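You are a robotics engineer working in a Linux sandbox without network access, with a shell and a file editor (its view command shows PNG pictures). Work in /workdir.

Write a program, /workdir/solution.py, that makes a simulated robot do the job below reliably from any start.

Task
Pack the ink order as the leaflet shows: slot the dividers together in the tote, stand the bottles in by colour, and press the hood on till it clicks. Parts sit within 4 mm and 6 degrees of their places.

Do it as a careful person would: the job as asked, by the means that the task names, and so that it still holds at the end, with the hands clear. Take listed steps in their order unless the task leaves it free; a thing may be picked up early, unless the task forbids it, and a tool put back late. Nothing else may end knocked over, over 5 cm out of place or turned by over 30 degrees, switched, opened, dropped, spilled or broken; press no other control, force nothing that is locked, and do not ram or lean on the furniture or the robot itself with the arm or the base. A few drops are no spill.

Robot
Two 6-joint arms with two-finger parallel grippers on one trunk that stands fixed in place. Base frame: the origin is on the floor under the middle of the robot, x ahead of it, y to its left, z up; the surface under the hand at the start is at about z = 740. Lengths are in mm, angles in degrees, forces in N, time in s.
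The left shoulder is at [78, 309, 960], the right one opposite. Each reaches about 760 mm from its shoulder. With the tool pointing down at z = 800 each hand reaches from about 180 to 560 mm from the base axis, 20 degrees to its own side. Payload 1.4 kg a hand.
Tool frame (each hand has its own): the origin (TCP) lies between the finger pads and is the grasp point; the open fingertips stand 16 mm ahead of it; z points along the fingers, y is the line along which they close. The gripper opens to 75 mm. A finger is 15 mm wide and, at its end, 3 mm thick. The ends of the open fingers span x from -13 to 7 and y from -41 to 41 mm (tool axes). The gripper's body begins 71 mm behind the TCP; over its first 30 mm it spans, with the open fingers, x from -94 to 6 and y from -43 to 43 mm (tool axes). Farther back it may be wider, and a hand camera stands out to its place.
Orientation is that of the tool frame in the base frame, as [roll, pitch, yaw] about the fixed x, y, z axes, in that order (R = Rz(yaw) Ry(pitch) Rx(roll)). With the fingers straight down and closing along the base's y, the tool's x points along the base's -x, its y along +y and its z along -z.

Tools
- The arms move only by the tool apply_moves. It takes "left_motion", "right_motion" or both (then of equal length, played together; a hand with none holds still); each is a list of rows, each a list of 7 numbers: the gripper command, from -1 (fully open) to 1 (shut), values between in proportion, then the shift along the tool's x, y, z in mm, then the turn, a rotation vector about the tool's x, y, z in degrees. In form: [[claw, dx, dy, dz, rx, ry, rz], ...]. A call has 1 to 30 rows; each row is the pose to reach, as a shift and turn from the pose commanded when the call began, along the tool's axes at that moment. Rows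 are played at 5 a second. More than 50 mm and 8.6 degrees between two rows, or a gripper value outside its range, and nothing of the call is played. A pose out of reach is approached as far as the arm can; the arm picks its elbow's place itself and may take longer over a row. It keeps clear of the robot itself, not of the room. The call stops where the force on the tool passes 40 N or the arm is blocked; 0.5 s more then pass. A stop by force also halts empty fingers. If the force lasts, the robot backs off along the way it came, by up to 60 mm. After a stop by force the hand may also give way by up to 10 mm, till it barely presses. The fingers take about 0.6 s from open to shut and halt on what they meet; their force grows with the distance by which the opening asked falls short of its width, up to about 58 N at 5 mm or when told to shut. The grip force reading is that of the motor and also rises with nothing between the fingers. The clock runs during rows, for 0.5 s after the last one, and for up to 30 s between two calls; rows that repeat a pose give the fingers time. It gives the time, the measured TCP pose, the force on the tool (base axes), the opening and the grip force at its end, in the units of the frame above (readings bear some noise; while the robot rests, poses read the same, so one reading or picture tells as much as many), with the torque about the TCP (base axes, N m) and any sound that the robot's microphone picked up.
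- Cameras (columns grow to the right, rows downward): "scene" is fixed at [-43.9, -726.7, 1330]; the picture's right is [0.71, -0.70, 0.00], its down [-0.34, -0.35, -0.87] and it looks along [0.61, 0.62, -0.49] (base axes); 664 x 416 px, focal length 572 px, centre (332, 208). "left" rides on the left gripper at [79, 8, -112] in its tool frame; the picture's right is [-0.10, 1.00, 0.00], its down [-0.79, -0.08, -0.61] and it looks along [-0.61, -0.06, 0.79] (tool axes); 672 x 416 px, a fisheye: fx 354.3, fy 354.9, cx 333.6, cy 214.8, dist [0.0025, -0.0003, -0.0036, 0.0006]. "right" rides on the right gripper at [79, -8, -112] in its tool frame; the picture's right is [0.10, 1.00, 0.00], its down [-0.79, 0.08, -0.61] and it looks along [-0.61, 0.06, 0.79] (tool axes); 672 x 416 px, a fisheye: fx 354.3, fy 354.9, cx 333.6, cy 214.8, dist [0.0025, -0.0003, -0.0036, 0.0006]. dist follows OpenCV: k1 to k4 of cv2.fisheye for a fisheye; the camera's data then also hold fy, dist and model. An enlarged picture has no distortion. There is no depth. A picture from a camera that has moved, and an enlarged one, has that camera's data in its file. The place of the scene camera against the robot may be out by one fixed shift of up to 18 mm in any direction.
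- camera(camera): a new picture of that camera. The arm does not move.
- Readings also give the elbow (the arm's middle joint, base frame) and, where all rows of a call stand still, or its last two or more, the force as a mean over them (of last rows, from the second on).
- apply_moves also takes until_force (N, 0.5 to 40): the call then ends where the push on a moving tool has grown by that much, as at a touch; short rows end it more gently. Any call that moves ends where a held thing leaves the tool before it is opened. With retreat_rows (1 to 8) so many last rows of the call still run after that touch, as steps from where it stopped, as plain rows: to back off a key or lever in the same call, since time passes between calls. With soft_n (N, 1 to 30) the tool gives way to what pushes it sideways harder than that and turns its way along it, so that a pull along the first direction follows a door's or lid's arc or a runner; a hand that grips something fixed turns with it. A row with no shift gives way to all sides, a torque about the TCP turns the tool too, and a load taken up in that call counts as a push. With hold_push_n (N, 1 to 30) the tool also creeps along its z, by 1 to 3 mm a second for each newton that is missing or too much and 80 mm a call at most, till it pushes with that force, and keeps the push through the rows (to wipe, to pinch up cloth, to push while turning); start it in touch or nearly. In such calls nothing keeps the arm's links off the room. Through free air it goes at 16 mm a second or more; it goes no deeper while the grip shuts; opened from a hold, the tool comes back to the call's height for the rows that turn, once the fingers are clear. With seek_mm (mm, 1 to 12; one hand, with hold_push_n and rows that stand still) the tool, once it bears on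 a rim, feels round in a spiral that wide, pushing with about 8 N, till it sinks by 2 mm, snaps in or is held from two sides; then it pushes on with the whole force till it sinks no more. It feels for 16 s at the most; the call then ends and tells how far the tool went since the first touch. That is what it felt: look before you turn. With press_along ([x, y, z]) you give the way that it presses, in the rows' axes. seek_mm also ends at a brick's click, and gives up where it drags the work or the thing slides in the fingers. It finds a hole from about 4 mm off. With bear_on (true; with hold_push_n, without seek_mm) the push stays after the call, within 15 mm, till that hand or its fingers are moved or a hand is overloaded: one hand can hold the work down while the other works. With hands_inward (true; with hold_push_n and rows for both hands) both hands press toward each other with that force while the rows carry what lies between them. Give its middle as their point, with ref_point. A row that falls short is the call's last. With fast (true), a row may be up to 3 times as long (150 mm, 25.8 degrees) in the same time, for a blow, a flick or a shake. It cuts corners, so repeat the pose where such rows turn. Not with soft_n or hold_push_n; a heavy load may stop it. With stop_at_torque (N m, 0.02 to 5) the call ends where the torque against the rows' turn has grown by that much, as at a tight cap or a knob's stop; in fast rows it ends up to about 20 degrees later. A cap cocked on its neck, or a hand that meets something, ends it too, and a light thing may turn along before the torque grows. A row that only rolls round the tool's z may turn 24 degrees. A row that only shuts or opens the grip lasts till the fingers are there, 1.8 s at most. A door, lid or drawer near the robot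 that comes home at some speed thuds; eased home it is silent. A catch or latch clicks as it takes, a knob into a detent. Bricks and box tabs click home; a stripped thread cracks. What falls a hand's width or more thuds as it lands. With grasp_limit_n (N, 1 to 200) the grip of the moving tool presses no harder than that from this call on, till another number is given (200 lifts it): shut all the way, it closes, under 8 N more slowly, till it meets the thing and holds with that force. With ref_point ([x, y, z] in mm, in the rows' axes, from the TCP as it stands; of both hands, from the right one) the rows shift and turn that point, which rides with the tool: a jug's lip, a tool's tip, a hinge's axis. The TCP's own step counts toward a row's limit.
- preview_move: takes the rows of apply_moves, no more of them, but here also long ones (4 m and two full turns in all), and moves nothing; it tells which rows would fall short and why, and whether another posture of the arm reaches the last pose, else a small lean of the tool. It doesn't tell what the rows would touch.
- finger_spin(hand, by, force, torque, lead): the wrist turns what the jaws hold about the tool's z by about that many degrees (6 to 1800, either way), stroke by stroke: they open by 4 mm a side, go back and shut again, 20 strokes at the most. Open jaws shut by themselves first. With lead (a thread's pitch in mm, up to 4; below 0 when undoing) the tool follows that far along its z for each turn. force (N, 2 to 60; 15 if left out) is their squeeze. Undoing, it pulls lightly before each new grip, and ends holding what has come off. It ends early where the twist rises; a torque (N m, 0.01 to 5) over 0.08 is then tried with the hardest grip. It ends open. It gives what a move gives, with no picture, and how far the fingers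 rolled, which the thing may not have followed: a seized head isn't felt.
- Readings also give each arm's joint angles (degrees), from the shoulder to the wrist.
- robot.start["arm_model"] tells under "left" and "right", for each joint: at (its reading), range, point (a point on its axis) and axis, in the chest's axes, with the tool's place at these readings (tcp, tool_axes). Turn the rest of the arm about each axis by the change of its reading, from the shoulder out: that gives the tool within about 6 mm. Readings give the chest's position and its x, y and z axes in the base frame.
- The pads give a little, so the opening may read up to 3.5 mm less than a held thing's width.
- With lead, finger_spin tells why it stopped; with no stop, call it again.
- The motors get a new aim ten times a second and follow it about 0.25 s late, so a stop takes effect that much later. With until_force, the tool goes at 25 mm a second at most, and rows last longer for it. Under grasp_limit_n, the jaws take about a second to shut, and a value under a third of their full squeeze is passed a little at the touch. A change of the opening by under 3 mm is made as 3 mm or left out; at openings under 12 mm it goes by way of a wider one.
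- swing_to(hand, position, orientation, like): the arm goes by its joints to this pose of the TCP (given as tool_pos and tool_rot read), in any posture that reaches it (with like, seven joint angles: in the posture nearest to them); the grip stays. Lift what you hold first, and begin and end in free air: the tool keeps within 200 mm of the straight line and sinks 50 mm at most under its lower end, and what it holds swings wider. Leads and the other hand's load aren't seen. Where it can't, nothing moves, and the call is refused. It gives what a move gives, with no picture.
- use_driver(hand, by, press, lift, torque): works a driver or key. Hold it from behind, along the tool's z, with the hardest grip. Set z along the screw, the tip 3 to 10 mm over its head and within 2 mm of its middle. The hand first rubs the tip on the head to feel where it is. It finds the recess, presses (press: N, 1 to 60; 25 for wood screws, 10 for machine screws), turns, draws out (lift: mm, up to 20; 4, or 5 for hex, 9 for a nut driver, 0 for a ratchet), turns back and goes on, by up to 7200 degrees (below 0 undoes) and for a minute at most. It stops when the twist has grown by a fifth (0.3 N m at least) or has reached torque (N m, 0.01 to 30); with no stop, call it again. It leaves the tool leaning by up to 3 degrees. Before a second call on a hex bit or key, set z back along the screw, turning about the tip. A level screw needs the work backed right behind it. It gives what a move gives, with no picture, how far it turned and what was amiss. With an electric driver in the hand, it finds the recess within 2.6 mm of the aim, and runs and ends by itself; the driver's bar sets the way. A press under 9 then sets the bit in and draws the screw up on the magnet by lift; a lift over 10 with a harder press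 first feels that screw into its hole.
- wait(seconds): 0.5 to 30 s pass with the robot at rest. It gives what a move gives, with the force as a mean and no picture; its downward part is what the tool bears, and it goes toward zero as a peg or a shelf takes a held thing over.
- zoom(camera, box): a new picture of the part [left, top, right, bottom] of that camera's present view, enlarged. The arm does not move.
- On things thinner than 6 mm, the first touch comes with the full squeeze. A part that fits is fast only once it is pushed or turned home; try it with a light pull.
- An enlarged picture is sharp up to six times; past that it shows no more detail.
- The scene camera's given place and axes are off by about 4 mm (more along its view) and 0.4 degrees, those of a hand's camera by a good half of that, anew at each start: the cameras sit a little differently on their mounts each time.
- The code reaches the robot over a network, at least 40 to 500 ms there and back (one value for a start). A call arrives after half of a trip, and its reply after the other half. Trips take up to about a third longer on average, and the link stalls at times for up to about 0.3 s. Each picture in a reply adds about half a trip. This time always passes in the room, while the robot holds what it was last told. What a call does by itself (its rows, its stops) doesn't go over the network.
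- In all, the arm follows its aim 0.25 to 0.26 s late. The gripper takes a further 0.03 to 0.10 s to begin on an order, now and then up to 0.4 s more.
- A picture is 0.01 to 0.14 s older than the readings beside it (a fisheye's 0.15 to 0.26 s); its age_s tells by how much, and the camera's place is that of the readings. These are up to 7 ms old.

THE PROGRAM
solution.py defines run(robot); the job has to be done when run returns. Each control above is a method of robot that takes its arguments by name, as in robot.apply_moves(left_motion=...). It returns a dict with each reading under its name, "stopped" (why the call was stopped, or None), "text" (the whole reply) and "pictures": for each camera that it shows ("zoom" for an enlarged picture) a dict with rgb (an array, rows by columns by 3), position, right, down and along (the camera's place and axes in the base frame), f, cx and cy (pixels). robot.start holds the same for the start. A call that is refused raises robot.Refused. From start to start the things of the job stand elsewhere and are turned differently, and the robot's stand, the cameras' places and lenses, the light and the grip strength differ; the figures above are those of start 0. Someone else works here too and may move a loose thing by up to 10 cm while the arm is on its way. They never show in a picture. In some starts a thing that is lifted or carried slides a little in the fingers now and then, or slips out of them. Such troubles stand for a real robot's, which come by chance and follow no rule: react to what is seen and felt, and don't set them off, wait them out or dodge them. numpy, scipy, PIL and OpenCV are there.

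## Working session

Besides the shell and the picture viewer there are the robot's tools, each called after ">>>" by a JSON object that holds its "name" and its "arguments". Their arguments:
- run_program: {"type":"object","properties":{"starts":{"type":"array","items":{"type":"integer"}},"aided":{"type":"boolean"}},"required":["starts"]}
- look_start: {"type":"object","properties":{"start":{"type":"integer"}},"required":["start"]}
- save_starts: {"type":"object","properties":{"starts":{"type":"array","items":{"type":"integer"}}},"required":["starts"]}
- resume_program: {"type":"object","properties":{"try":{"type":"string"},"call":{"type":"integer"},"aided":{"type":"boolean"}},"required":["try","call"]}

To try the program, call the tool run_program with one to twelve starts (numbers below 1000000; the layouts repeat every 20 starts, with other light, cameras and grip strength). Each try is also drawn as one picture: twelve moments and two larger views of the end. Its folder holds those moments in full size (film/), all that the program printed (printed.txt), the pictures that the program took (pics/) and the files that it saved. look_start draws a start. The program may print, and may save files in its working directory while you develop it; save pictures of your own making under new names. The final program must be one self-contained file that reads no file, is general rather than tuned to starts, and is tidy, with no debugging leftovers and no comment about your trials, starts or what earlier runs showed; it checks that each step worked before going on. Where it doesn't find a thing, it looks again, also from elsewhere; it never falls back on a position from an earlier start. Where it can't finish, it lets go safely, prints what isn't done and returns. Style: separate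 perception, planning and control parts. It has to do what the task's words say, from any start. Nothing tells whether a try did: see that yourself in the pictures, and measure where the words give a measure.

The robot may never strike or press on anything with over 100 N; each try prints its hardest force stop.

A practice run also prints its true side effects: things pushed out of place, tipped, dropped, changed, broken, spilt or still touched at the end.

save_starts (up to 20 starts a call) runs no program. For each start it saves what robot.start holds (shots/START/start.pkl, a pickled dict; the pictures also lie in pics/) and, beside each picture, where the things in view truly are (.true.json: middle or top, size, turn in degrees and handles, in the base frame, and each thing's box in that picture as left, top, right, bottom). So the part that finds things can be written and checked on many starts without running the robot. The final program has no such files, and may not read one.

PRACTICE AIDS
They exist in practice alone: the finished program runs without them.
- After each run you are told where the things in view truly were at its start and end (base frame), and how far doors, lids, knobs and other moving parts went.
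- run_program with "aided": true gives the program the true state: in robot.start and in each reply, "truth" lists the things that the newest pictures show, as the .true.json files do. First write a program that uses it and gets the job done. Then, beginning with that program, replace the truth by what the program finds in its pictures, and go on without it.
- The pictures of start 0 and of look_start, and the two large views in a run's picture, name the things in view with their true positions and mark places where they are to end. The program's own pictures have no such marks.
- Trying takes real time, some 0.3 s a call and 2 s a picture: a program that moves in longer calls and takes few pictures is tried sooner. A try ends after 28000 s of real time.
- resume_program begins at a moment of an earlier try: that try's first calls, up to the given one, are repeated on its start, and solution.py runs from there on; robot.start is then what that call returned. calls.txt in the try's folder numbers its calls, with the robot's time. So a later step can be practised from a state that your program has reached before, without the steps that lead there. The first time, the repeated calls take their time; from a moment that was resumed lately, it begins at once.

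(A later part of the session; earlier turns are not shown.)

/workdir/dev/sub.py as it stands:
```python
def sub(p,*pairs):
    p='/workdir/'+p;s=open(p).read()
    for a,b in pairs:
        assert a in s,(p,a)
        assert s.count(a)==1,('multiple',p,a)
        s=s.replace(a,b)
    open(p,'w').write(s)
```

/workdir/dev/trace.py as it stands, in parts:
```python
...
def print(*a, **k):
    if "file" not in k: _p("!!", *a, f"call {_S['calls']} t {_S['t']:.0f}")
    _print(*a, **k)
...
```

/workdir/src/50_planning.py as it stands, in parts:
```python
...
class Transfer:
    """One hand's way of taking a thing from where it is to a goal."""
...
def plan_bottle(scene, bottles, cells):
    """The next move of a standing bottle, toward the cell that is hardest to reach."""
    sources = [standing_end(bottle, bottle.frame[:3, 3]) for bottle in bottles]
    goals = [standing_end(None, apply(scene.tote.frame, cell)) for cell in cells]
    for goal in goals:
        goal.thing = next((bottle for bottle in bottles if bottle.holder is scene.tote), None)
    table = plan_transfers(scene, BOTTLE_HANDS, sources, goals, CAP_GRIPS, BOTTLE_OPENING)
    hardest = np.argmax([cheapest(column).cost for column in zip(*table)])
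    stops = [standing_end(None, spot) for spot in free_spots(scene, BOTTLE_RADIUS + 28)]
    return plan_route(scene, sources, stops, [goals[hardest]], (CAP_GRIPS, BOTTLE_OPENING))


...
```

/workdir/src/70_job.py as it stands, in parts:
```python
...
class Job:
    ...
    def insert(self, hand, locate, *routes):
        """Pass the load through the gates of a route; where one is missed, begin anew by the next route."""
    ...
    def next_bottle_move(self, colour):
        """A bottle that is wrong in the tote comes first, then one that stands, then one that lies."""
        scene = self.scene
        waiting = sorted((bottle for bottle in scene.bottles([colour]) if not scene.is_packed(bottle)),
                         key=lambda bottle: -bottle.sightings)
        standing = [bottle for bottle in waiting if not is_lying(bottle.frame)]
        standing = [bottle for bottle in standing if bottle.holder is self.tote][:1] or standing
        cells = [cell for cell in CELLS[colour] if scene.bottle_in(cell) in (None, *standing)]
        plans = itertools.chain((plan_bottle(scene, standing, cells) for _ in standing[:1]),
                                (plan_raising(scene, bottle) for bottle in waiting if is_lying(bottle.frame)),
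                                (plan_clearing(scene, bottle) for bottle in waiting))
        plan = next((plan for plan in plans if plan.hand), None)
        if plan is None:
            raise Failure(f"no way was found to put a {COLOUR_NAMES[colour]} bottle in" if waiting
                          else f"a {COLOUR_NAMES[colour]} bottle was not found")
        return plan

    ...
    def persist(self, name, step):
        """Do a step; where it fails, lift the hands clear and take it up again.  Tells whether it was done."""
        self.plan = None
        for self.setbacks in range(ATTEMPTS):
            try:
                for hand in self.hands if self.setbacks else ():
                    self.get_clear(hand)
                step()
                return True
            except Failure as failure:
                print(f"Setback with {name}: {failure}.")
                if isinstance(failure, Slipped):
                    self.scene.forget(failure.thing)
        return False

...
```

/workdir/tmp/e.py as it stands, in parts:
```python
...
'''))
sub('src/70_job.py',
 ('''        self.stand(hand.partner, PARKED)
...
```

```bash
cd /workdir; cat src/30_vision.py; sed -n 76,122p src/20_models.py; python -m pyflakes --version 2>/dev/null
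```

```text
# =============================================================================
# Perception, part 1: pictures, colours, and fitting shapes to their edges.
# =============================================================================

# For each material the range of log(red / green) and log(blue / green).
HUES = {
    PLASTIC: ((-0.36, 0.04), (0.00, 0.36)),
    WOOD: ((0.02, 0.75), (-0.80, -0.15)),
    CARD: ((-0.05, 0.55), (-0.85, -0.15)),
    LABEL: ((-0.20, 0.20), (-0.22, 0.18)),
    BLACK: ((-0.28, 0.22), (-0.25, 0.28)),
    BLUE: ((-1.50, -0.15), (0.42, 1.60)),
    RED: ((0.70, 3.00), (-0.50, 0.60)),
    YELLOW: ((0.00, 0.45), (-3.00, -0.80)),
}
RIM_HUES = {**HUES, YELLOW: ((0.00, 0.45), (-3.00, -0.20))}     # gloss pales a face that is seen edge-on


def likeness(rgb, material, hues=HUES):
    """How well colours agree with a material, from 0 to 1."""
    if material not in hues:
        return np.ones(rgb.shape[:-1], np.float32)
    logs = np.log(rgb + np.float32(6))
    miss = 0
    for channel, (low, high) in zip((0, 2), hues[material]):
        hue = logs[..., channel] - logs[..., 1]
        miss = miss + (hue - np.clip(hue, low, high)) ** 2
    return np.exp(-miss / np.float32(2 * 0.06 ** 2))


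class View:
    """A picture with its camera.  Points are given in the camera's frame."""

    def __init__(self, picture):
        self.rgb = picture["rgb"].astype(np.float32)
        axes = nearest_rotation([picture[name] for name in ("right", "down", "along")])
        self.camera = pose(picture["position"], axes)
        self.focal = np.array([picture["f"], picture.get("fy", picture["f"])])
        self.centre = np.array([picture["cx"], picture["cy"]]) - 0.5
        self.fisheye = picture.get("model") == "fisheye"
        self.distortion = np.array(picture["dist"] if self.fisheye else np.zeros(4), float)
        self.size = np.array(self.rgb.shape[1::-1])
        self._likeness = {}

    def _bend(self, angle):
        return 1 + sum(k * angle ** (2 * i + 2) for i, k in enumerate(self.distortion))

    def project(self, points):
        points = np.asarray(points, float)
        if not self.fisheye:
            return points[..., :2] / np.maximum(points[..., 2:], 1e-3) * self.focal + self.centre
        angle = np.arctan2(np.linalg.norm(points[..., :2], axis=-1, keepdims=True), points[..., 2:])
        return unit(points[..., :2]) * angle * self._bend(angle) * self.focal + self.centre

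    def rays(self, pixels):
        flat = (np.asarray(pixels, float) - self.centre) / self.focal
        if not self.fisheye:
            return unit(np.concatenate([flat, np.ones_like(flat[..., :1])], -1))
        bent = np.linalg.norm(flat, axis=-1, keepdims=True)
        angle = bent / self._bend(bent)
        return np.concatenate([unit(flat) * np.sin(angle), np.cos(angle)], -1)

    def contains(self, pixels, border=0):
        return np.all((pixels >= border) & (pixels <= self.size - 1 - border), axis=-1)

    def sample(self, pixels):
        """Colours at an array of (rows, columns, 2) pixel places."""
        return cv2.remap(self.rgb, pixels.astype(np.float32), None, cv2.INTER_LINEAR,
                         borderMode=cv2.BORDER_REPLICATE)

    def likeness_at(self, pixels, material, blur):
        """The likeness to a material round (rows, columns, 2) pixel places."""
        if (material, blur) not in self._likeness:
            half = cv2.resize(self.rgb, None, fx=0.5, fy=0.5, interpolation=cv2.INTER_AREA)
            alike = likeness(half, material)
            if material == BLACK:
                alike *= np.clip(4 - 5 * half[..., 1] / np.median(half[..., 1]), 0, 1)
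            self._likeness[material, blur] = cv2.GaussianBlur(alike, (0, 0), blur / 2)
        return cv2.remap(self._likeness[material, blur], (pixels / 2 - 0.25).astype(np.float32), None,
                         cv2.INTER_LINEAR, borderValue=0.3)


class EdgeSet:
    """The visible edge points of one body, and the picture's edges that may be theirs."""

    def __init__(self, view, placed, index, reach, spacing=4.0):
        self.view, self.index, self.spacing = view, index, spacing
        self._predict(placed)
        self._search(reach)

    def _predict(self, placed):
        view, (body, frame) = self.view, placed[self.index]
        points, directions = body.outline(inverse(frame)[:3, 3], self.spacing)
        seen = apply(frame, points)
        pixels = view.project(seen)
        along = view.project(apply(frame, points + 0.5 * directions)) - pixels
        keep = view.contains(pixels, 5) & (seen[:, 2] > 5) & (np.linalg.norm(along, axis=1) > 0.15)
        keep[keep] = trace(placed, unit(seen[keep]))[0] > np.linalg.norm(seen[keep], axis=1) - 1.5
        points, seen, pixels = points[keep], seen[keep], pixels[keep]
        across = unit(along[keep]) @ np.array([[0.0, 1.0], [-1.0, 0.0]])
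        rays = [view.rays(pixels + step * across) for step in (-3.0, -1.0, 1.0, 3.0)]
        depth, material, normal, owner = (
            part.reshape(4, len(points), *part.shape[1:]) for part in trace(placed, np.vstack(rays)))

        def step_between(i, j):
            gap = np.abs(np.sum((rays[j] * depth[j][:, None] - rays[i] * depth[i][:, None]) * normal[i], 1))
            return (gap > 4) & ((owner[i] >= 0) | (owner[j] >= 0)) | (material[i] != material[j])

        def crease_between(i, j):
            return np.linalg.norm(normal[i] - normal[j], axis=1) > 0.45

        crowded = step_between(0, 1) | step_between(2, 3)
        busy = crease_between(0, 1) | crease_between(2, 3)
        keep = ~crowded & (step_between(1, 2) | crease_between(1, 2) & ~busy)
        keep &= (material != HAND).all(0) & (owner[1:3] == self.index).any(0)
        _, first = np.unique(np.round(points[keep] / 0.3), axis=0, return_index=True)
        keep = np.flatnonzero(keep)[first]
        self.points, self.pixels, self.across = points[keep], pixels[keep], across[keep]
        self.sides = material[1:3, keep]
        self.scale = view.focal[0] / np.linalg.norm(seen[keep], axis=1)

    def _search(self, reach):
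        candidates = max(6, int(0.8 * reach))
        self.places, self.merits = np.zeros((2, len(self.points), candidates))
        if not len(self.points):
            return
        half = int(np.clip(reach * np.median(self.scale), 5, 70))
        steps = np.arange(-half - 2, half + 3.0)
        line = self.pixels[:, None] + steps[:, None] * self.across[:, None]
        along = self.across[:, None, ::-1] * [1, -1]
        profile = np.mean([self.view.sample(line + k * along) for k in (-2.4, -0.8, 0.8, 2.4)], 0)
        slope = np.linalg.norm(profile[:, 2:] - profile[:, :-2], axis=2)
        faint = (self.sides == GLASS).any(0) & (self.sides != YELLOW).all(0)
        if faint.any():
            slope[faint] = self._faint_slope(line[faint], along[faint])
        before, here, after = slope[:, :-2], slope[:, 1:-1], slope[:, 2:]
        sides = profile[:, :-4], profile[:, 4:]
        contrast = np.maximum(here - 2.0, 0) / (8 + 0.1 * profile[:, 2:-2].mean(2))
        merit = contrast / (contrast + 0.6) * ((here >= before) & (here > after))
        merit *= self.view.contains(line[:, 2:-2], 2)
        for colours, materials in zip(sides, self.sides):
            for material in np.unique(materials):
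                rows = materials == material
                merit[rows] *= 0.05 + 0.95 * likeness(colours[rows], material, RIM_HUES)
        peak = steps[2:-2] + np.clip(0.5 * (after - before) / (2 * here - before - after + 1e-6), -1, 1)
        best = np.argsort(-merit, axis=1)[:, :candidates]
        self.merits = np.take_along_axis(merit, best, 1)
        self.places = np.take_along_axis(peak, best, 1)

    def _faint_slope(self, line, along):
        """The edges of clear things show only as a step that keeps on along them."""
        profiles = np.array([self.view.sample(line + k * along) for k in np.linspace(-30, 30, 25)])
        steps = np.sort(profiles[:, :, 2:] - profiles[:, :, :-2], axis=0)[7:-7].mean(0)
        return np.minimum(3 * np.linalg.norm(steps, axis=2), 30 + 0.01 * np.linalg.norm(steps, axis=2))

    def moved(self, frame):
        """How far each point has moved across its edge, in pixels, with the body at frame."""
        return np.sum((self.view.project(apply(frame, self.points)) - self.pixels) * self.across, 1)

    def slopes(self, frame):
        """How fast the points move as the body shifts and turns."""
        return slopes_of(lambda step: self.moved(nudge(frame, step)), 6, 0.01).T

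    def equations(self, moved, slopes, blur):
        """The normal equations for a step that takes the points to their likeliest edges."""
        sigma = np.maximum(blur * self.scale, 0.8)
        gaps = self.places - moved[..., None]
        belief = self.merits * np.exp(-0.5 * (gaps / sigma[:, None]) ** 2)
        total = belief.sum(-1)
        weights = total / (total + 0.15) / sigma ** 2 * self.spacing / 12.0
        wanted = (belief * gaps).sum(-1) / (total + 1e-9)
        return (slopes * weights[..., None, :]) @ slopes.T, (weights * wanted) @ slopes.T

    def support(self, moved, blur=0.0):
        """For each point the merit of the edge that it lies on."""
        gaps = (self.places - moved[..., None]) / np.maximum(blur * self.scale, 1.2)[:, None]
        return (self.merits * np.exp(-0.5 * gaps ** 2)).max(-1, initial=0)


@dataclass
class Fit:
    frame: np.ndarray      # the body's pose in the camera's frame
    support: float         # the mean merit of the edges under its outline, 0 to 1
    points: int
    doubt: np.ndarray      # the covariance of its shift and turn

    @property
    def worth(self):
        return self.support * min(self.points, 60)


def fit_body(view, body, expected, spread, others=(), reach=8.0, start=None, spacing=4.0):
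    """Fit one body to the picture's edges, among other bodies that may hide it.

    spread is the covariance of the expected pose's shift and turn along the body's
    axes.  reach is how far its outline may be from the picture's, in mm.
    """
    prior = np.linalg.inv(spread)
    frame = expected if start is None else start
    while True:
        edges = EdgeSet(view, [(body, frame), *others], 0, reach, spacing)
        if len(edges.points) < 8:
            return Fit(frame, 0.0, len(edges.points), spread)
        for blur in reach * np.array([0.5, 0.35, 0.25, 0.18, 0.12, 0.12]):
            information, wish = edges.equations(edges.moved(frame), edges.slopes(frame), blur)
            frame = nudge(frame, np.linalg.solve(information + prior, wish + prior @ offset(frame, expected)))
        if reach < 2.0:
            return Fit(frame, float(edges.support(edges.moved(frame)).mean()), len(edges.points),
                       np.linalg.inv(information + prior))
        reach /= 2.5


def fits_around(view, body, expected, spread, others, centre):
    """Fits from the few best poses that many random guesses about a centre slide to."""
    edges = EdgeSet(view, [(body, centre), *others], 0, 18.0, 5.0)
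    if len(edges.points) < 8:
        return []
    prior, slopes, home = np.linalg.inv(spread), edges.slopes(centre), offset(centre, expected)
    sizes = np.geomspace(0.25, 1.6, 60)[:, None]
    steps = sizes * np.random.default_rng(0).multivariate_normal(np.zeros(6), spread, len(sizes))
    for blur in (3.5, 2.8, 2.2, 1.7, 1.3, 1.0, 1.0):
        information, wish = edges.equations(steps @ slopes, slopes, blur)
        steps += np.linalg.solve(information + prior, (wish + (home - steps) @ prior)[..., None])[..., 0]
    scores = edges.support(steps @ slopes, 1.0).sum(1) - 0.5 * np.sum((steps - home) @ prior * (steps - home), 1)
    chosen = []
    for step in steps[np.argsort(-scores)]:
        if all(np.abs((step - other) @ slopes / edges.scale).max() > 3 for other in chosen):
            chosen.append(step)
    return [fit_body(view, body, expected, spread, others, 4.0, nudge(centre, step)) for step in chosen[:3]]


def colour_probes(view, body, frame, others, step):
    """Points on the body with their materials, and points beside it, where these must be absent."""
    corners = view.project(apply(frame, body.corners))
    pitch = step * view.focal[0] / np.linalg.norm(apply(frame, body.middle))
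    low = np.maximum(corners.min(0) - 4 * pitch, 0)
    high = np.minimum(corners.max(0) + 4 * pitch, view.size)
    nothing = np.zeros((0, 3)), np.zeros(0, int), np.zeros(0)
    if np.any(high - low < 4 * pitch):
        return nothing
    grid = np.stack(np.meshgrid(*(np.arange(a, b, pitch) for a, b in zip(low, high))), -1)
    rays = view.rays(grid.reshape(-1, 2))
    depth, material, _, owner = trace([(body, frame), *others], rays)
    inside = (owner == 0).reshape(grid.shape[:2])
    if not inside.any():
        return nothing
    away, nearest = distance_transform_edt(~inside, return_indices=True)
    nearest = np.ravel_multi_index(nearest, inside.shape).ravel()
    keep = (away.ravel() < 3.1) & (owner <= 0)
    keep &= np.isin(material[nearest], list(HUES))
    points = apply(inverse(frame), rays * depth[nearest, None])
    return points[keep], material[nearest][keep], np.where(owner == 0, 1.0, -0.7)[keep]


def search_body(view, body, expected, spread, others=(), step=9.0, seed=0):
    """A rough pose from the colours alone: rounds of random guesses, each about the last one's best."""
    random = np.random.default_rng(seed)
    prior, cloud, mean = np.linalg.inv(spread), spread, np.zeros(6)
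    for blur in (12, 9, 7, 5, 4, 3, 3, 2, 2, 2):
        frame = nudge(expected, mean)
        points, materials, weights = colour_probes(view, body, frame, others, step)
        if len(points) < 10:
            break
        steps = random.multivariate_normal(mean, cloud, 240)
        turns = Rotation.from_rotvec(steps[:, 3:], degrees=True).as_matrix()
        pixels = view.project(apply(expected, points @ turns.transpose(0, 2, 1) + steps[:, None, :3]))
        score = -0.002 * np.sum(steps @ prior * steps, 1)
        for material in np.unique(materials):
            mine = materials == material
            share = weights[mine] / np.sqrt(mine.sum() * len(mine))
            score += view.likeness_at(pixels[:, mine], material, blur) @ share
        best = steps[np.argsort(-score)[:24]]
        cloud = 0.3 * cloud + 0.7 * (best - mean).T @ (best - mean) / len(best)
        mean = best.mean(0)
    return nudge(expected, mean)


def find_body(view, body, expected, spread, others=(), enough=0.5, tries=4, marker=None):
    """Fit a body near where it is expected, and failing that wherever its colours show it to be."""
    near = best = fit_body(view, body, expected, spread, others)
    marker, fits = marker or body, []
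    for seed in range(tries):
        if seed == 0:
            fits = fits_around(view, body, expected, spread, others, expected)
        elif best.support < enough or best.points < 30:
            start = search_body(view, marker, expected, spread, others, min(9, marker.radius / 10), seed)
            fits = [fit_body(view, body, expected, spread, others, start=start),
                    *fits_around(view, body, expected, spread / 4, others, start)]
        best = max([best, *fits], key=lambda found: found.worth)
    return best if best.worth > 1.08 * near.worth else near
    return Body(solids)


def bottle_body(colour):
    """A bottle as it looks: rounded corners and gloss take a little off its upper part."""
    return RoundBody([(21.5, 0.3, 21.5, 24.6, PLAIN), (21.75, 24.6, 21.75, 49.6, LABEL),
                      (21.2, 49.6, 20.8, 68, colour), (20.8, 68, 9.2, 82, colour),
                      (12.6, 82, 11.7, 101.9, colour)])


def hood_body(walls):
    """The hood along x, standing on the origin, or its handle alone."""
    a, b, top = HOOD_SIZE
    return RoundedBlock(HANDLE_CENTRE, HANDLE_SIZE, 3.3, YELLOW,
                        [block((-a, a), (-b, b), (0, top), GLASS)] * walls)


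def hand_body(opening, margin=0.0):
    """Fingers, body and wrist in the tool frame, grown by a margin."""
    half, m = opening / 2, margin
    wide = max(43, half + 24) + m
    sections = (FINGER + [[m, 0, 0, 0], [0] * 4, [0] * 4, [0] * 4]).tolist()
    solids = [block((-95 - m, 7 + m), (-wide, wide), (-92, -56 + m), HAND, False),
              block((-86, -14 + m), (-30 - m, 30 + m), (-200, -92), HAND, False)]
    for s in (-1, 1):
        solids += [Solid([(x, s * y, z) for z, x0, x1, thick in pair
                          for x in (x0 - m, x1 + m) for y in (half - m, half + thick + m)], HAND, False)
                   for pair in zip(sections, sections[1:])]
    return Body(solids)


def fingertips_body():
    """The ends of the fully open fingers, for finding them in the hand's own picture."""
    return Body([Solid([(x, s * y, z) for z, x0, x1, thick in FINGER[:2] for x in (x0, x1)
                        for y in (FULL_OPENING / 2, FULL_OPENING / 2 + thick)], PLAIN) for s in (-1, 1)])


def hand_probes(opening):
    """Points on the fingers, and on the rest of the hand, for telling what it would touch."""
    half, wide = opening / 2, max(43, opening / 2 + 24)
    fingers = [(x, s * y, z) for z in (16, 8, 0, -8, -18, -30, -44) for s in (-1, 1)
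               for x0, x1, thick in [[np.interp(-z, -FINGER[:, 0], FINGER[:, k]) for k in (1, 2, 3)]]
               for x in np.linspace(x0, x1, 3) for y in (half, half + thick)]
    rest = [(x, y, z) for x in (-95, -60, -25, 7) for y in np.linspace(-wide, wide, 5) for z in (-58, -92)]
    rest += list(itertools.product((73, 88, 102), (-20, 0, 20), (-137, -123, -109)))
    rest += [(x, 0, -123) for x in (15, 35, 55)]
    rest += [(-44 + 38 * np.cos(a), 38 * np.sin(a), z) for a in np.arange(6) * np.pi / 3
```

```bash
cd /workdir; cat > tmp/ed.py <<'E'
import sys;sys.path.insert(0,'dev')
from sub import sub
sub('src/50_planning.py',
('''    """The next move of a standing bottle, toward the cell that is hardest to reach."""
''','''    """The next move of a standing bottle, toward the cell that is hardest to reach."""
    if not (bottles and cells):
        return Transfer()
'''))
sub('src/70_job.py',
("""itertools.chain((plan_bottle(scene, standing, cells) for _ in standing[:1]),""","""itertools.chain([plan_bottle(scene, standing, cells)],"""),
("""            except Failure as failure:
                print(f"Setback""","""            except (Failure, np.linalg.LinAlgError) as failure:
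                print(f"Setback"""))
E
python tmp/ed.py; ./mk.sh dev/trace.py; awk 'length>120' src/*.py | wc -l
```

```text
2497 solution.py
0
```

>>> {"name": "run_program", "arguments": {"starts": [212,213,214,215,216,217,218,219,239,233,204,209]}}

```text
start 212: the program ran to its end; ended at 1070 s after 584 calls; force stops 0; side effects: none; picture: runs/036_start212/film.png
truly, at the start (base frame, mm): short divider middle [535.0, 112.0, 782.0], turned 6.0 degrees; short divider middle [531.0, 150.0, 782.0], turned 6.0 degrees; short divider middle [528.0, 188.0, 782.0], turned 6.0 degrees; long divider middle [524.0, 225.0, 782.0], turned 6.0 degrees; long divider middle [520.0, 263.0, 782.0], turned 6.0 degrees; red ink bottle middle [518.0, -310.0, 791.0], turned -80.0 degrees; blue ink bottle middle [378.0, -132.0, 791.0], turned -69.0 degrees; blue ink bottle middle [318.0, -396.0, 791.0], turned -72.0 degrees; red ink bottle middle [646.0, -223.0, 791.0], turned -4.0 degrees; black ink bottle middle [389.0, -280.0, 791.0], turned 4.0 degrees; black ink bottle middle [515.0, -388.0, 791.0], turned 25.0 degrees; black ink bottle middle [433.0, -400.0, 791.0], turned 44.0 degrees; black ink bottle middle [605.0, -313.0, 791.0], turned 55.0 degrees; red ink bottle middle [468.0, -494.0, 791.0], turned 101.0 degrees; blue ink bottle middle [673.0, -386.0, 791.0], turned 79.0 degrees; blue ink bottle middle [574.0, -237.0, 791.0], turned 131.0 degrees
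truly, at the end (base frame, mm): short divider middle [533.0, -9.0, 784.0], turned 0.0 degrees; short divider middle [533.0, -59.0, 784.0], turned 0.0 degrees; short divider middle [534.0, -109.0, 784.0], turned 0.0 degrees; long divider middle [509.0, -59.0, 784.0], turned -90.0 degrees; long divider middle [559.0, -59.0, 784.0], turned -90.0 degrees; red ink bottle middle [486.0, -136.0, 799.0], turned -116.0 degrees; blue ink bottle middle [582.0, -34.0, 799.0], turned -79.0 degrees; blue ink bottle middle [484.0, -85.0, 799.0], turned -31.0 degrees; red ink bottle middle [483.0, 14.0, 799.0], turned 30.0 degrees; black ink bottle middle [533.0, 16.0, 799.0], turned 35.0 degrees; black ink bottle middle [536.0, -84.0, 799.0], turned 102.0 degrees; black ink bottle middle [535.0, -33.0, 799.0], turned 114.0 degrees; black ink bottle middle [534.0, -133.0, 799.0], turned 128.0 degrees; red ink bottle middle [582.0, 15.0, 799.0], turned 114.0 degrees; blue ink bottle middle [485.0, -36.0, 799.0], turned 158.0 degrees; blue ink bottle middle [587.0, -85.0, 799.0], turned 175.0 degrees
Setback with the red bottles: the red bottle slipped out of the fingers.
The order is packed.
calls 585 t 1070.3 cpu 252

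start 213: the program ran to its end; ended at 1165 s after 611 calls; force stops 0; side effects: none; picture: runs/036_start213/film.png
truly, at the start (base frame, mm): short divider middle [546.0, 70.0, 782.0], turned -2.0 degrees; short divider middle [547.0, 108.0, 782.0], turned -2.0 degrees; short divider middle [549.0, 146.0, 782.0], turned -2.0 degrees; long divider middle [550.0, 184.0, 782.0], turned -2.0 degrees; long divider middle [551.0, 222.0, 782.0], turned -2.0 degrees; red ink bottle middle [509.0, -367.0, 791.0], turned -101.0 degrees; blue ink bottle middle [324.0, -192.0, 791.0], turned -30.0 degrees; blue ink bottle middle [444.0, -515.0, 791.0], turned -32.0 degrees; red ink bottle middle [600.0, -281.0, 791.0], turned -7.0 degrees; black ink bottle middle [408.0, -339.0, 791.0], turned -13.0 degrees; black ink bottle middle [515.0, -438.0, 791.0], turned 25.0 degrees; black ink bottle middle [384.0, -425.0, 791.0], turned 32.0 degrees; black ink bottle middle [620.0, -353.0, 791.0], turned 78.0 degrees; red ink bottle middle [515.0, -532.0, 791.0], turned 99.0 degrees; blue ink bottle middle [664.0, -544.0, 791.0], turned 110.0 degrees; blue ink bottle middle [487.0, -296.0, 791.0], turned 160.0 degrees
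truly, at the end (base frame, mm): short divider middle [534.0, -160.0, 784.0], turned 1.0 degrees; short divider middle [534.0, -59.0, 784.0], turned 2.0 degrees; short divider middle [534.0, -110.0, 784.0], turned 1.0 degrees; long divider middle [509.0, -110.0, 784.0], turned -90.0 degrees; long divider middle [559.0, -109.0, 784.0], turned -90.0 degrees; red ink bottle middle [485.0, -184.0, 799.0], turned -143.0 degrees; blue ink bottle middle [484.0, -87.0, 799.0], turned -32.0 degrees; blue ink bottle middle [584.0, -86.0, 799.0], turned 18.0 degrees; red ink bottle middle [585.0, -34.0, 799.0], turned -13.0 degrees; black ink bottle middle [535.0, -85.0, 799.0], turned 57.0 degrees; black ink bottle middle [534.0, -35.0, 799.0], turned 74.0 degrees; black ink bottle middle [535.0, -134.0, 799.0], turned 115.0 degrees; black ink bottle middle [535.0, -183.0, 799.0], turned 156.0 degrees; red ink bottle middle [585.0, -185.0, 799.0], turned -174.0 degrees; blue ink bottle middle [483.0, -137.0, 799.0], turned 153.0 degrees; blue ink bottle middle [585.0, -134.0, 799.0], turned 169.0 degrees
Setback with the blue bottles: the blue bottle slipped out of the fingers.
The order is packed.
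calls 612 t 1165.2 cpu 272

start 214: the program ran to its end; ended at 1390 s after 679 calls; force stops 0; side effects: none; picture: runs/036_start214/film.png
truly, at the start (base frame, mm): short divider middle [469.0, 214.0, 782.0], turned 4.0 degrees; short divider middle [466.0, 252.0, 782.0], turned 4.0 degrees; short divider middle [463.0, 290.0, 782.0], turned 4.0 degrees; long divider middle [461.0, 328.0, 782.0], turned 4.0 degrees; long divider middle [458.0, 366.0, 782.0], turned 4.0 degrees; red ink bottle middle [500.0, -212.0, 791.0], turned -92.0 degrees; blue ink bottle middle [382.0, -143.0, 791.0], turned -44.0 degrees; blue ink bottle middle [346.0, -314.0, 791.0], turned -11.0 degrees; red ink bottle middle [589.0, -140.0, 791.0], turned -24.0 degrees; black ink bottle middle [370.0, -219.0, 791.0], turned 7.0 degrees; black ink bottle middle [519.0, -282.0, 791.0], turned 23.0 degrees; black ink bottle middle [424.0, -305.0, 791.0], turned 45.0 degrees; black ink bottle middle [590.0, -214.0, 791.0], turned 71.0 degrees; red ink bottle middle [522.0, -381.0, 791.0], turned 95.0 degrees; blue ink bottle middle [706.0, -340.0, 791.0], turned 130.0 degrees; blue ink bottle middle [477.0, -136.0, 791.0], turned 148.0 degrees
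truly, at the end (base frame, mm): short divider middle [533.0, 92.0, 784.0], turned 1.0 degrees; short divider middle [533.0, 41.0, 784.0], turned 1.0 degrees; short divider middle [533.0, -8.0, 784.0], turned 1.0 degrees; long divider middle [559.0, 42.0, 784.0], turned -90.0 degrees; long divider middle [509.0, 42.0, 784.0], turned -90.0 degrees; red ink bottle middle [582.0, 118.0, 799.0], turned -47.0 degrees; blue ink bottle middle [584.0, 65.0, 799.0], turned -13.0 degrees; blue ink bottle middle [483.0, 65.0, 799.0], turned 26.0 degrees; red ink bottle middle [583.0, -33.0, 799.0], turned -24.0 degrees; black ink bottle middle [535.0, 115.0, 799.0], turned 51.0 degrees; black ink bottle middle [534.0, -35.0, 799.0], turned 77.0 degrees; black ink bottle middle [534.0, 65.0, 799.0], turned 115.0 degrees; black ink bottle middle [533.0, 16.0, 799.0], turned 126.0 degrees; red ink bottle middle [485.0, -33.0, 799.0], turned 121.0 degrees; blue ink bottle middle [481.0, 13.0, 799.0], turned 150.0 degrees; blue ink bottle middle [584.0, 16.0, 799.0], turned 144.0 degrees
The order is packed.
calls 680 t 1389.6 cpu 311

start 215: the program ran to its end; ended at 1122 s after 577 calls; force stops 0; side effects: none; picture: runs/036_start215/film.png
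truly, at the start (base frame, mm): short divider middle [520.0, 152.0, 782.0], turned 1.0 degrees; short divider middle [520.0, 190.0, 782.0], turned 1.0 degrees; short divider middle [519.0, 228.0, 782.0], turned 1.0 degrees; long divider middle [519.0, 266.0, 782.0], turned 1.0 degrees; long divider middle [519.0, 304.0, 782.0], turned 1.0 degrees; red ink bottle middle [512.0, -263.0, 791.0], turned -87.0 degrees; blue ink bottle middle [370.0, -182.0, 791.0], turned -81.0 degrees; blue ink bottle middle [385.0, -426.0, 791.0], turned -78.0 degrees; red ink bottle middle [651.0, -188.0, 791.0], turned -16.0 degrees; black ink bottle middle [361.0, -260.0, 791.0], turned 33.0 degrees; black ink bottle middle [434.0, -263.0, 791.0], turned 2.0 degrees; black ink bottle middle [481.0, -339.0, 791.0], turned 45.0 degrees; black ink bottle middle [600.0, -265.0, 791.0], turned 77.0 degrees; red ink bottle middle [489.0, -445.0, 791.0], turned 65.0 degrees; blue ink bottle middle [695.0, -414.0, 791.0], turned 99.0 degrees; blue ink bottle middle [508.0, -192.0, 791.0], turned 150.0 degrees
truly, at the end (base frame, mm): short divider middle [534.0, 41.0, 784.0], turned 2.0 degrees; short divider middle [535.0, -10.0, 784.0], turned 1.0 degrees; short divider middle [535.0, -59.0, 784.0], turned 2.0 degrees; long divider middle [509.0, -10.0, 784.0], turned -90.0 degrees; long divider middle [559.0, -9.0, 784.0], turned -90.0 degrees; red ink bottle middle [484.0, 66.0, 799.0], turned -39.0 degrees; blue ink bottle middle [583.0, -34.0, 799.0], turned -80.0 degrees; blue ink bottle middle [583.0, 14.0, 799.0], turned -30.0 degrees; red ink bottle middle [485.0, -85.0, 799.0], turned -9.0 degrees; black ink bottle middle [535.0, 67.0, 799.0], turned 62.0 degrees; black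 ink bottle middle [535.0, -85.0, 799.0], turned 64.0 degrees; black ink bottle middle [535.0, 14.0, 799.0], turned 117.0 degrees; black ink bottle middle [534.0, -34.0, 799.0], turned 147.0 degrees; red ink bottle middle [583.0, 68.0, 799.0], turned 84.0 degrees; blue ink bottle middle [483.0, -36.0, 799.0], turned 113.0 degrees; blue ink bottle middle [484.0, 15.0, 799.0], turned 178.0 degrees
The order is packed.
calls 578 t 1121.4 cpu 288

start 216: the program ran to its end; ended at 1184 s after 696 calls; force stops 0; side effects: none; picture: runs/036_start216/film.png
truly, at the start (base frame, mm): short divider middle [532.0, 160.0, 782.0], turned -6.0 degrees; short divider middle [536.0, 198.0, 782.0], turned -6.0 degrees; short divider middle [540.0, 236.0, 782.0], turned -6.0 degrees; long divider middle [544.0, 274.0, 782.0], turned -6.0 degrees; long divider middle [548.0, 311.0, 782.0], turned -6.0 degrees; red ink bottle middle [508.0, -267.0, 791.0], turned -92.0 degrees; blue ink bottle middle [361.0, -132.0, 791.0], turned -55.0 degrees; blue ink bottle middle [360.0, -293.0, 791.0], turned -8.0 degrees; red ink bottle middle [590.0, -190.0, 791.0], turned -21.0 degrees; black ink bottle middle [408.0, -219.0, 791.0], turned -11.0 degrees; black ink bottle middle [515.0, -338.0, 791.0], turned 25.0 degrees; black ink bottle middle [439.0, -338.0, 791.0], turned 74.0 degrees; black ink bottle middle [579.0, -262.0, 791.0], turned 76.0 degrees; red ink bottle middle [500.0, -431.0, 791.0], turned 65.0 degrees; blue ink bottle middle [584.0, -452.0, 791.0], turned 110.0 degrees; blue ink bottle middle [494.0, -199.0, 791.0], turned 140.0 degrees
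truly, at the end (base frame, mm): short divider middle [533.0, 41.0, 784.0], turned 1.0 degrees; short divider middle [533.0, -9.0, 784.0], turned 0.0 degrees; short divider middle [533.0, -59.0, 784.0], turned 0.0 degrees; long divider middle [559.0, -9.0, 784.0], turned -90.0 degrees; long divider middle [509.0, -8.0, 784.0], turned -90.0 degrees; red ink bottle middle [484.0, -85.0, 799.0], turned -91.0 degrees; blue ink bottle middle [584.0, 14.0, 799.0], turned -57.0 degrees; blue ink bottle middle [585.0, -33.0, 799.0], turned -9.0 degrees; red ink bottle middle [583.0, 66.0, 799.0], turned -34.0 degrees; black ink bottle middle [534.0, 17.0, 799.0], turned 33.0 degrees; black ink bottle middle [535.0, -32.0, 799.0], turned 85.0 degrees; black ink bottle middle [535.0, 68.0, 799.0], turned 111.0 degrees; black ink bottle middle [533.0, -85.0, 799.0], turned 85.0 degrees; red ink bottle middle [483.0, 65.0, 799.0], turned 124.0 degrees; blue ink bottle middle [483.0, 15.0, 799.0], turned 158.0 degrees; blue ink bottle middle [486.0, -33.0, 799.0], turned 9.0 degrees
Setback with the blue bottles: the blue bottle slipped out of the fingers.
The order is packed.
calls 697 t 1184.4 cpu 305

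start 217: the program ran to its end; ended at 1286 s after 607 calls; force stops 0; side effects: none; picture: runs/036_start217/film.png
truly, at the start (base frame, mm): short divider middle [531.0, 155.0, 782.0], turned 1.0 degrees; short divider middle [530.0, 193.0, 782.0], turned 1.0 degrees; short divider middle [529.0, 231.0, 782.0], turned 1.0 degrees; long divider middle [528.0, 269.0, 782.0], turned 1.0 degrees; long divider middle [527.0, 307.0, 782.0], turned 1.0 degrees; red ink bottle middle [499.0, -265.0, 791.0], turned -91.0 degrees; blue ink bottle middle [349.0, -167.0, 791.0], turned -96.0 degrees; blue ink bottle middle [403.0, -442.0, 791.0], turned -35.0 degrees; red ink bottle middle [622.0, -192.0, 791.0], turned -17.0 degrees; black ink bottle middle [338.0, -259.0, 791.0], turned -3.0 degrees; black ink bottle middle [515.0, -338.0, 791.0], turned 25.0 degrees; black ink bottle middle [424.0, -210.0, 791.0], turned 11.0 degrees; black ink bottle middle [614.0, -261.0, 791.0], turned 86.0 degrees; red ink bottle middle [503.0, -438.0, 791.0], turned 96.0 degrees; blue ink bottle middle [693.0, -352.0, 791.0], turned 115.0 degrees; blue ink bottle middle [498.0, -186.0, 791.0], turned 135.0 degrees
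truly, at the end (base frame, mm): short divider middle [534.0, 41.0, 784.0], turned -1.0 degrees; short divider middle [534.0, -9.0, 784.0], turned 0.0 degrees; short divider middle [534.0, -59.0, 784.0], turned -2.0 degrees; long divider middle [509.0, -9.0, 784.0], turned -90.0 degrees; long divider middle [559.0, -10.0, 784.0], turned -90.0 degrees; red ink bottle middle [485.0, -83.0, 799.0], turned -126.0 degrees; blue ink bottle middle [583.0, -35.0, 799.0], turned -73.0 degrees; blue ink bottle middle [584.0, 17.0, 799.0], turned 14.0 degrees; red ink bottle middle [484.0, 66.0, 799.0], turned 11.0 degrees; black ink bottle middle [534.0, -86.0, 799.0], turned 7.0 degrees; black ink bottle middle [534.0, 68.0, 799.0], turned 63.0 degrees; black ink bottle middle [535.0, 16.0, 799.0], turned 59.0 degrees; black ink bottle middle [535.0, -33.0, 799.0], turned 143.0 degrees; red ink bottle middle [582.0, -84.0, 799.0], turned 135.0 degrees; blue ink bottle middle [483.0, -34.0, 799.0], turned 139.0 degrees; blue ink bottle middle [486.0, 16.0, 799.0], turned 163.0 degrees
The order is packed.
calls 608 t 1285.4 cpu 323

start 218: the program ran to its end; ended at 1234 s after 650 calls; force stops 0; side effects: none; picture: runs/036_start218/film.png
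truly, at the start (base frame, mm): short divider middle [549.0, 160.0, 782.0], turned 7.0 degrees; short divider middle [544.0, 198.0, 782.0], turned 7.0 degrees; short divider middle [539.0, 235.0, 782.0], turned 7.0 degrees; long divider middle [534.0, 273.0, 782.0], turned 7.0 degrees; long divider middle [530.0, 311.0, 782.0], turned 7.0 degrees; red ink bottle middle [523.0, -260.0, 791.0], turned -98.0 degrees; blue ink bottle middle [423.0, -174.0, 791.0], turned -37.0 degrees; blue ink bottle middle [380.0, -427.0, 791.0], turned -78.0 degrees; red ink bottle middle [632.0, -188.0, 791.0], turned 6.0 degrees; black ink bottle middle [363.0, -268.0, 791.0], turned -30.0 degrees; black ink bottle middle [515.0, -336.0, 791.0], turned 22.0 degrees; black ink bottle middle [405.0, -346.0, 791.0], turned 68.0 degrees; black ink bottle middle [600.0, -259.0, 791.0], turned 66.0 degrees; red ink bottle middle [470.0, -451.0, 791.0], turned 112.0 degrees; blue ink bottle middle [662.0, -438.0, 791.0], turned 96.0 degrees; blue ink bottle middle [502.0, -183.0, 791.0], turned 136.0 degrees
truly, at the end (base frame, mm): short divider middle [534.0, 41.0, 784.0], turned 2.0 degrees; short divider middle [534.0, -9.0, 784.0], turned 0.0 degrees; short divider middle [534.0, -60.0, 784.0], turned 0.0 degrees; long divider middle [509.0, -9.0, 784.0], turned -90.0 degrees; long divider middle [559.0, -9.0, 784.0], turned -90.0 degrees; red ink bottle middle [486.0, -84.0, 799.0], turned -157.0 degrees; blue ink bottle middle [582.0, -34.0, 799.0], turned -54.0 degrees; blue ink bottle middle [583.0, 14.0, 799.0], turned -28.0 degrees; red ink bottle middle [584.0, -85.0, 799.0], turned 43.0 degrees; black ink bottle middle [534.0, -85.0, 799.0], turned 26.0 degrees; black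 ink bottle middle [534.0, -35.0, 799.0], turned 61.0 degrees; black ink bottle middle [534.0, 65.0, 799.0], turned 121.0 degrees; black ink bottle middle [535.0, 17.0, 799.0], turned 134.0 degrees; red ink bottle middle [584.0, 66.0, 799.0], turned 126.0 degrees; blue ink bottle middle [484.0, -35.0, 799.0], turned 124.0 degrees; blue ink bottle middle [485.0, 15.0, 799.0], turned -178.0 degrees
The order is packed.
calls 651 t 1233.7 cpu 403

start 219: the program ran to its end; ended at 1301 s after 705 calls; force stops 0; side effects: none; picture: runs/036_start219/film.png
truly, at the start (base frame, mm): short divider middle [531.0, 111.0, 782.0], turned 6.0 degrees; short divider middle [527.0, 149.0, 782.0], turned 6.0 degrees; short divider middle [523.0, 187.0, 782.0], turned 6.0 degrees; long divider middle [519.0, 225.0, 782.0], turned 6.0 degrees; long divider middle [516.0, 263.0, 782.0], turned 6.0 degrees; red ink bottle middle [554.0, -312.0, 791.0], turned -101.0 degrees; blue ink bottle middle [366.0, -166.0, 791.0], turned -57.0 degrees; blue ink bottle middle [466.0, -479.0, 791.0], turned -55.0 degrees; red ink bottle middle [641.0, -236.0, 791.0], turned -30.0 degrees; black ink bottle middle [389.0, -252.0, 791.0], turned -20.0 degrees; black ink bottle middle [457.0, -299.0, 791.0], turned -11.0 degrees; black ink bottle middle [463.0, -402.0, 791.0], turned 49.0 degrees; black ink bottle middle [714.0, -319.0, 791.0], turned 56.0 degrees; red ink bottle middle [567.0, -481.0, 791.0], turned 91.0 degrees; blue ink bottle middle [715.0, -481.0, 791.0], turned 105.0 degrees; blue ink bottle middle [526.0, -244.0, 791.0], turned 167.0 degrees
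truly, at the end (base frame, mm): short divider middle [584.0, -110.0, 784.0], turned 1.0 degrees; short divider middle [585.0, -10.0, 784.0], turned 0.0 degrees; short divider middle [584.0, -60.0, 784.0], turned 1.0 degrees; long divider middle [559.0, -60.0, 784.0], turned -90.0 degrees; long divider middle [609.0, -60.0, 784.0], turned -90.0 degrees; red ink bottle middle [632.0, 15.0, 799.0], turned -102.0 degrees; blue ink bottle middle [535.0, -84.0, 799.0], turned -54.0 degrees; blue ink bottle middle [533.0, -36.0, 799.0], turned -10.0 degrees; red ink bottle middle [537.0, -134.0, 799.0], turned 26.0 degrees; black ink bottle middle [584.0, 17.0, 799.0], turned -4.0 degrees; black ink bottle middle [582.0, -37.0, 799.0], turned 46.0 degrees; black ink bottle middle [585.0, -85.0, 799.0], turned 118.0 degrees; black ink bottle middle [585.0, -135.0, 799.0], turned 159.0 degrees; red ink bottle middle [632.0, -135.0, 799.0], turned 117.0 degrees; blue ink bottle middle [633.0, -36.0, 799.0], turned 134.0 degrees; blue ink bottle middle [633.0, -85.0, 799.0], turned 179.0 degrees
Setback with the black bottles: the black bottle slipped out of the fingers.
Setback with the black bottles: the black bottle slipped out of the fingers.
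Setback with the blue bottles: the blue bottle slipped out of the fingers.
The order is packed.
calls 706 t 1301.2 cpu 313

start 239: the program ran to its end; ended at 1190 s after 621 calls; force stops 0; side effects: none; picture: runs/036_start239/film.png
truly, at the start (base frame, mm): short divider middle [531.0, 111.0, 782.0], turned 6.0 degrees; short divider middle [527.0, 149.0, 782.0], turned 6.0 degrees; short divider middle [523.0, 187.0, 782.0], turned 6.0 degrees; long divider middle [519.0, 225.0, 782.0], turned 6.0 degrees; long divider middle [516.0, 263.0, 782.0], turned 6.0 degrees; red ink bottle middle [554.0, -312.0, 791.0], turned -101.0 degrees; blue ink bottle middle [366.0, -166.0, 791.0], turned -57.0 degrees; blue ink bottle middle [466.0, -479.0, 791.0], turned -55.0 degrees; red ink bottle middle [641.0, -236.0, 791.0], turned -30.0 degrees; black ink bottle middle [389.0, -252.0, 791.0], turned -20.0 degrees; black ink bottle middle [457.0, -299.0, 791.0], turned -11.0 degrees; black ink bottle middle [463.0, -402.0, 791.0], turned 49.0 degrees; black ink bottle middle [714.0, -319.0, 791.0], turned 56.0 degrees; red ink bottle middle [567.0, -481.0, 791.0], turned 91.0 degrees; blue ink bottle middle [715.0, -481.0, 791.0], turned 105.0 degrees; blue ink bottle middle [526.0, -244.0, 791.0], turned 167.0 degrees
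truly, at the end (base frame, mm): short divider middle [584.0, -110.0, 784.0], turned 1.0 degrees; short divider middle [584.0, -10.0, 784.0], turned 0.0 degrees; short divider middle [584.0, -60.0, 784.0], turned 0.0 degrees; long divider middle [559.0, -60.0, 784.0], turned -90.0 degrees; long divider middle [609.0, -60.0, 784.0], turned -90.0 degrees; red ink bottle middle [534.0, 14.0, 799.0], turned -45.0 degrees; blue ink bottle middle [534.0, -35.0, 799.0], turned -48.0 degrees; blue ink bottle middle [633.0, -87.0, 799.0], turned -27.0 degrees; red ink bottle middle [534.0, -135.0, 799.0], turned -20.0 degrees; black ink bottle middle [584.0, 16.0, 799.0], turned 0.0 degrees; black ink bottle middle [585.0, -34.0, 799.0], turned 57.0 degrees; black ink bottle middle [585.0, -83.0, 799.0], turned 99.0 degrees; black ink bottle middle [583.0, -134.0, 799.0], turned 107.0 degrees; red ink bottle middle [634.0, -134.0, 799.0], turned 120.0 degrees; blue ink bottle middle [533.0, -86.0, 799.0], turned 136.0 degrees; blue ink bottle middle [636.0, -35.0, 799.0], turned 168.0 degrees
Setback with the red bottles: the red bottle slipped out of the fingers.
The order is packed.
calls 622 t 1189.8 cpu 289

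start 233: the program ran to its end; ended at 1086 s after 569 calls; force stops 0; side effects: none; picture: runs/036_start233/film.png
truly, at the start (base frame, mm): short divider middle [546.0, 70.0, 782.0], turned -2.0 degrees; short divider middle [547.0, 108.0, 782.0], turned -2.0 degrees; short divider middle [549.0, 146.0, 782.0], turned -2.0 degrees; long divider middle [550.0, 184.0, 782.0], turned -2.0 degrees; long divider middle [551.0, 222.0, 782.0], turned -2.0 degrees; red ink bottle middle [509.0, -367.0, 791.0], turned -101.0 degrees; blue ink bottle middle [324.0, -192.0, 791.0], turned -30.0 degrees; blue ink bottle middle [444.0, -515.0, 791.0], turned -32.0 degrees; red ink bottle middle [600.0, -281.0, 791.0], turned -7.0 degrees; black ink bottle middle [408.0, -339.0, 791.0], turned -13.0 degrees; black ink bottle middle [515.0, -438.0, 791.0], turned 25.0 degrees; black ink bottle middle [384.0, -425.0, 791.0], turned 32.0 degrees; black ink bottle middle [620.0, -353.0, 791.0], turned 78.0 degrees; red ink bottle middle [515.0, -532.0, 791.0], turned 99.0 degrees; blue ink bottle middle [664.0, -544.0, 791.0], turned 110.0 degrees; blue ink bottle middle [487.0, -296.0, 791.0], turned 160.0 degrees
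truly, at the end (base frame, mm): short divider middle [534.0, -160.0, 784.0], turned -1.0 degrees; short divider middle [534.0, -59.0, 784.0], turned -1.0 degrees; short divider middle [535.0, -109.0, 784.0], turned -1.0 degrees; long divider middle [509.0, -109.0, 784.0], turned -90.0 degrees; long divider middle [559.0, -110.0, 784.0], turned -90.0 degrees; red ink bottle middle [485.0, -184.0, 799.0], turned -134.0 degrees; blue ink bottle middle [484.0, -84.0, 799.0], turned -28.0 degrees; blue ink bottle middle [582.0, -137.0, 799.0], turned 45.0 degrees; red ink bottle middle [583.0, -36.0, 799.0], turned -16.0 degrees; black ink bottle middle [534.0, -35.0, 799.0], turned 26.0 degrees; black ink bottle middle [534.0, -84.0, 799.0], turned 101.0 degrees; black ink bottle middle [533.0, -135.0, 799.0], turned 82.0 degrees; black ink bottle middle [535.0, -184.0, 799.0], turned 158.0 degrees; red ink bottle middle [584.0, -184.0, 799.0], turned 142.0 degrees; blue ink bottle middle [484.0, -134.0, 799.0], turned 159.0 degrees; blue ink bottle middle [585.0, -84.0, 799.0], turned 177.0 degrees
The order is packed.
calls 570 t 1086.0 cpu 264

start 204: the program ran to its end; ended at 1410 s after 806 calls; force stops 0; side effects: none; picture: runs/036_start204/film.png
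truly, at the start (base frame, mm): short divider middle [524.0, 104.0, 782.0], turned -2.0 degrees; short divider middle [525.0, 142.0, 782.0], turned -2.0 degrees; short divider middle [527.0, 180.0, 782.0], turned -2.0 degrees; long divider middle [528.0, 218.0, 782.0], turned -2.0 degrees; long divider middle [530.0, 256.0, 782.0], turned -2.0 degrees; red ink bottle middle [526.0, -315.0, 791.0], turned -89.0 degrees; blue ink bottle middle [352.0, -162.0, 791.0], turned -89.0 degrees; blue ink bottle middle [387.0, -488.0, 791.0], turned -44.0 degrees; red ink bottle middle [594.0, -235.0, 791.0], turned -21.0 degrees; black ink bottle middle [404.0, -278.0, 791.0], turned -5.0 degrees; black ink bottle middle [519.0, -389.0, 791.0], turned 23.0 degrees; black ink bottle middle [358.0, -362.0, 791.0], turned 37.0 degrees; black ink bottle middle [594.0, -310.0, 791.0], turned 74.0 degrees; red ink bottle middle [476.0, -472.0, 791.0], turned 111.0 degrees; blue ink bottle middle [715.0, -448.0, 791.0], turned 151.0 degrees; blue ink bottle middle [501.0, -232.0, 791.0], turned 138.0 degrees
truly, at the end (base frame, mm): short divider middle [534.0, -9.0, 784.0], turned 1.0 degrees; short divider middle [535.0, -59.0, 784.0], turned 0.0 degrees; short divider middle [536.0, -109.0, 784.0], turned 1.0 degrees; long divider middle [510.0, -59.0, 784.0], turned -90.0 degrees; long divider middle [560.0, -59.0, 784.0], turned -90.0 degrees; red ink bottle middle [484.0, -133.0, 799.0], turned -132.0 degrees; blue ink bottle middle [584.0, -85.0, 799.0], turned -100.0 degrees; blue ink bottle middle [485.0, -35.0, 799.0], turned 11.0 degrees; red ink bottle middle [585.0, -134.0, 799.0], turned -11.0 degrees; black ink bottle middle [535.0, -84.0, 799.0], turned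 41.0 degrees; black ink bottle middle [535.0, -34.0, 799.0], turned 94.0 degrees; black ink bottle middle [536.0, -135.0, 799.0], turned -12.0 degrees; black ink bottle middle [537.0, 17.0, 799.0], turned 105.0 degrees; red ink bottle middle [484.0, 14.0, 799.0], turned 175.0 degrees; blue ink bottle middle [482.0, -87.0, 799.0], turned -167.0 degrees; blue ink bottle middle [583.0, -36.0, 799.0], turned 158.0 degrees
Setback with the black bottles: the black bottle slipped out of the fingers.
Setback with the black bottles: the fingers did not close on the black bottle.
The order is packed.
calls 807 t 1410.5 cpu 343

start 209: the program ran to its end; ended at 1193 s after 629 calls; force stops 0; side effects: none; picture: runs/036_start209/film.png
truly, at the start (base frame, mm): short divider middle [529.0, 154.0, 782.0], turned 1.0 degrees; short divider middle [528.0, 192.0, 782.0], turned 1.0 degrees; short divider middle [528.0, 230.0, 782.0], turned 1.0 degrees; long divider middle [528.0, 268.0, 782.0], turned 1.0 degrees; long divider middle [527.0, 306.0, 782.0], turned 1.0 degrees; red ink bottle middle [504.0, -264.0, 791.0], turned -88.0 degrees; blue ink bottle middle [352.0, -117.0, 791.0], turned -68.0 degrees; blue ink bottle middle [384.0, -433.0, 791.0], turned -39.0 degrees; red ink bottle middle [596.0, -185.0, 791.0], turned -18.0 degrees; black ink bottle middle [366.0, -276.0, 791.0], turned 12.0 degrees; black ink bottle middle [514.0, -342.0, 791.0], turned 24.0 degrees; black ink bottle middle [420.0, -349.0, 791.0], turned 42.0 degrees; black ink bottle middle [646.0, -262.0, 791.0], turned 91.0 degrees; red ink bottle middle [467.0, -457.0, 791.0], turned 75.0 degrees; blue ink bottle middle [581.0, -434.0, 791.0], turned 103.0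 degrees; blue ink bottle middle [519.0, -178.0, 791.0], turned 137.0 degrees
truly, at the end (base frame, mm): short divider middle [534.0, 39.0, 784.0], turned 1.0 degrees; short divider middle [534.0, -11.0, 784.0], turned 0.0 degrees; short divider middle [534.0, -61.0, 784.0], turned 0.0 degrees; long divider middle [509.0, -11.0, 784.0], turned -90.0 degrees; long divider middle [559.0, -11.0, 784.0], turned -90.0 degrees; red ink bottle middle [583.0, 64.0, 799.0], turned -93.0 degrees; blue ink bottle middle [584.0, 12.0, 799.0], turned -65.0 degrees; blue ink bottle middle [484.0, -37.0, 799.0], turned -39.0 degrees; red ink bottle middle [584.0, -86.0, 799.0], turned -31.0 degrees; black ink bottle middle [535.0, 14.0, 799.0], turned 74.0 degrees; black ink bottle middle [535.0, -35.0, 799.0], turned 88.0 degrees; black ink bottle middle [534.0, 66.0, 799.0], turned 80.0 degrees; black ink bottle middle [534.0, -87.0, 799.0], turned 157.0 degrees; red ink bottle middle [486.0, -85.0, 799.0], turned 58.0 degrees; blue ink bottle middle [485.0, 14.0, 799.0], turned 151.0 degrees; blue ink bottle middle [583.0, -36.0, 799.0], turned 133.0 degrees
The order is packed.
calls 630 t 1192.6 cpu 250
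```

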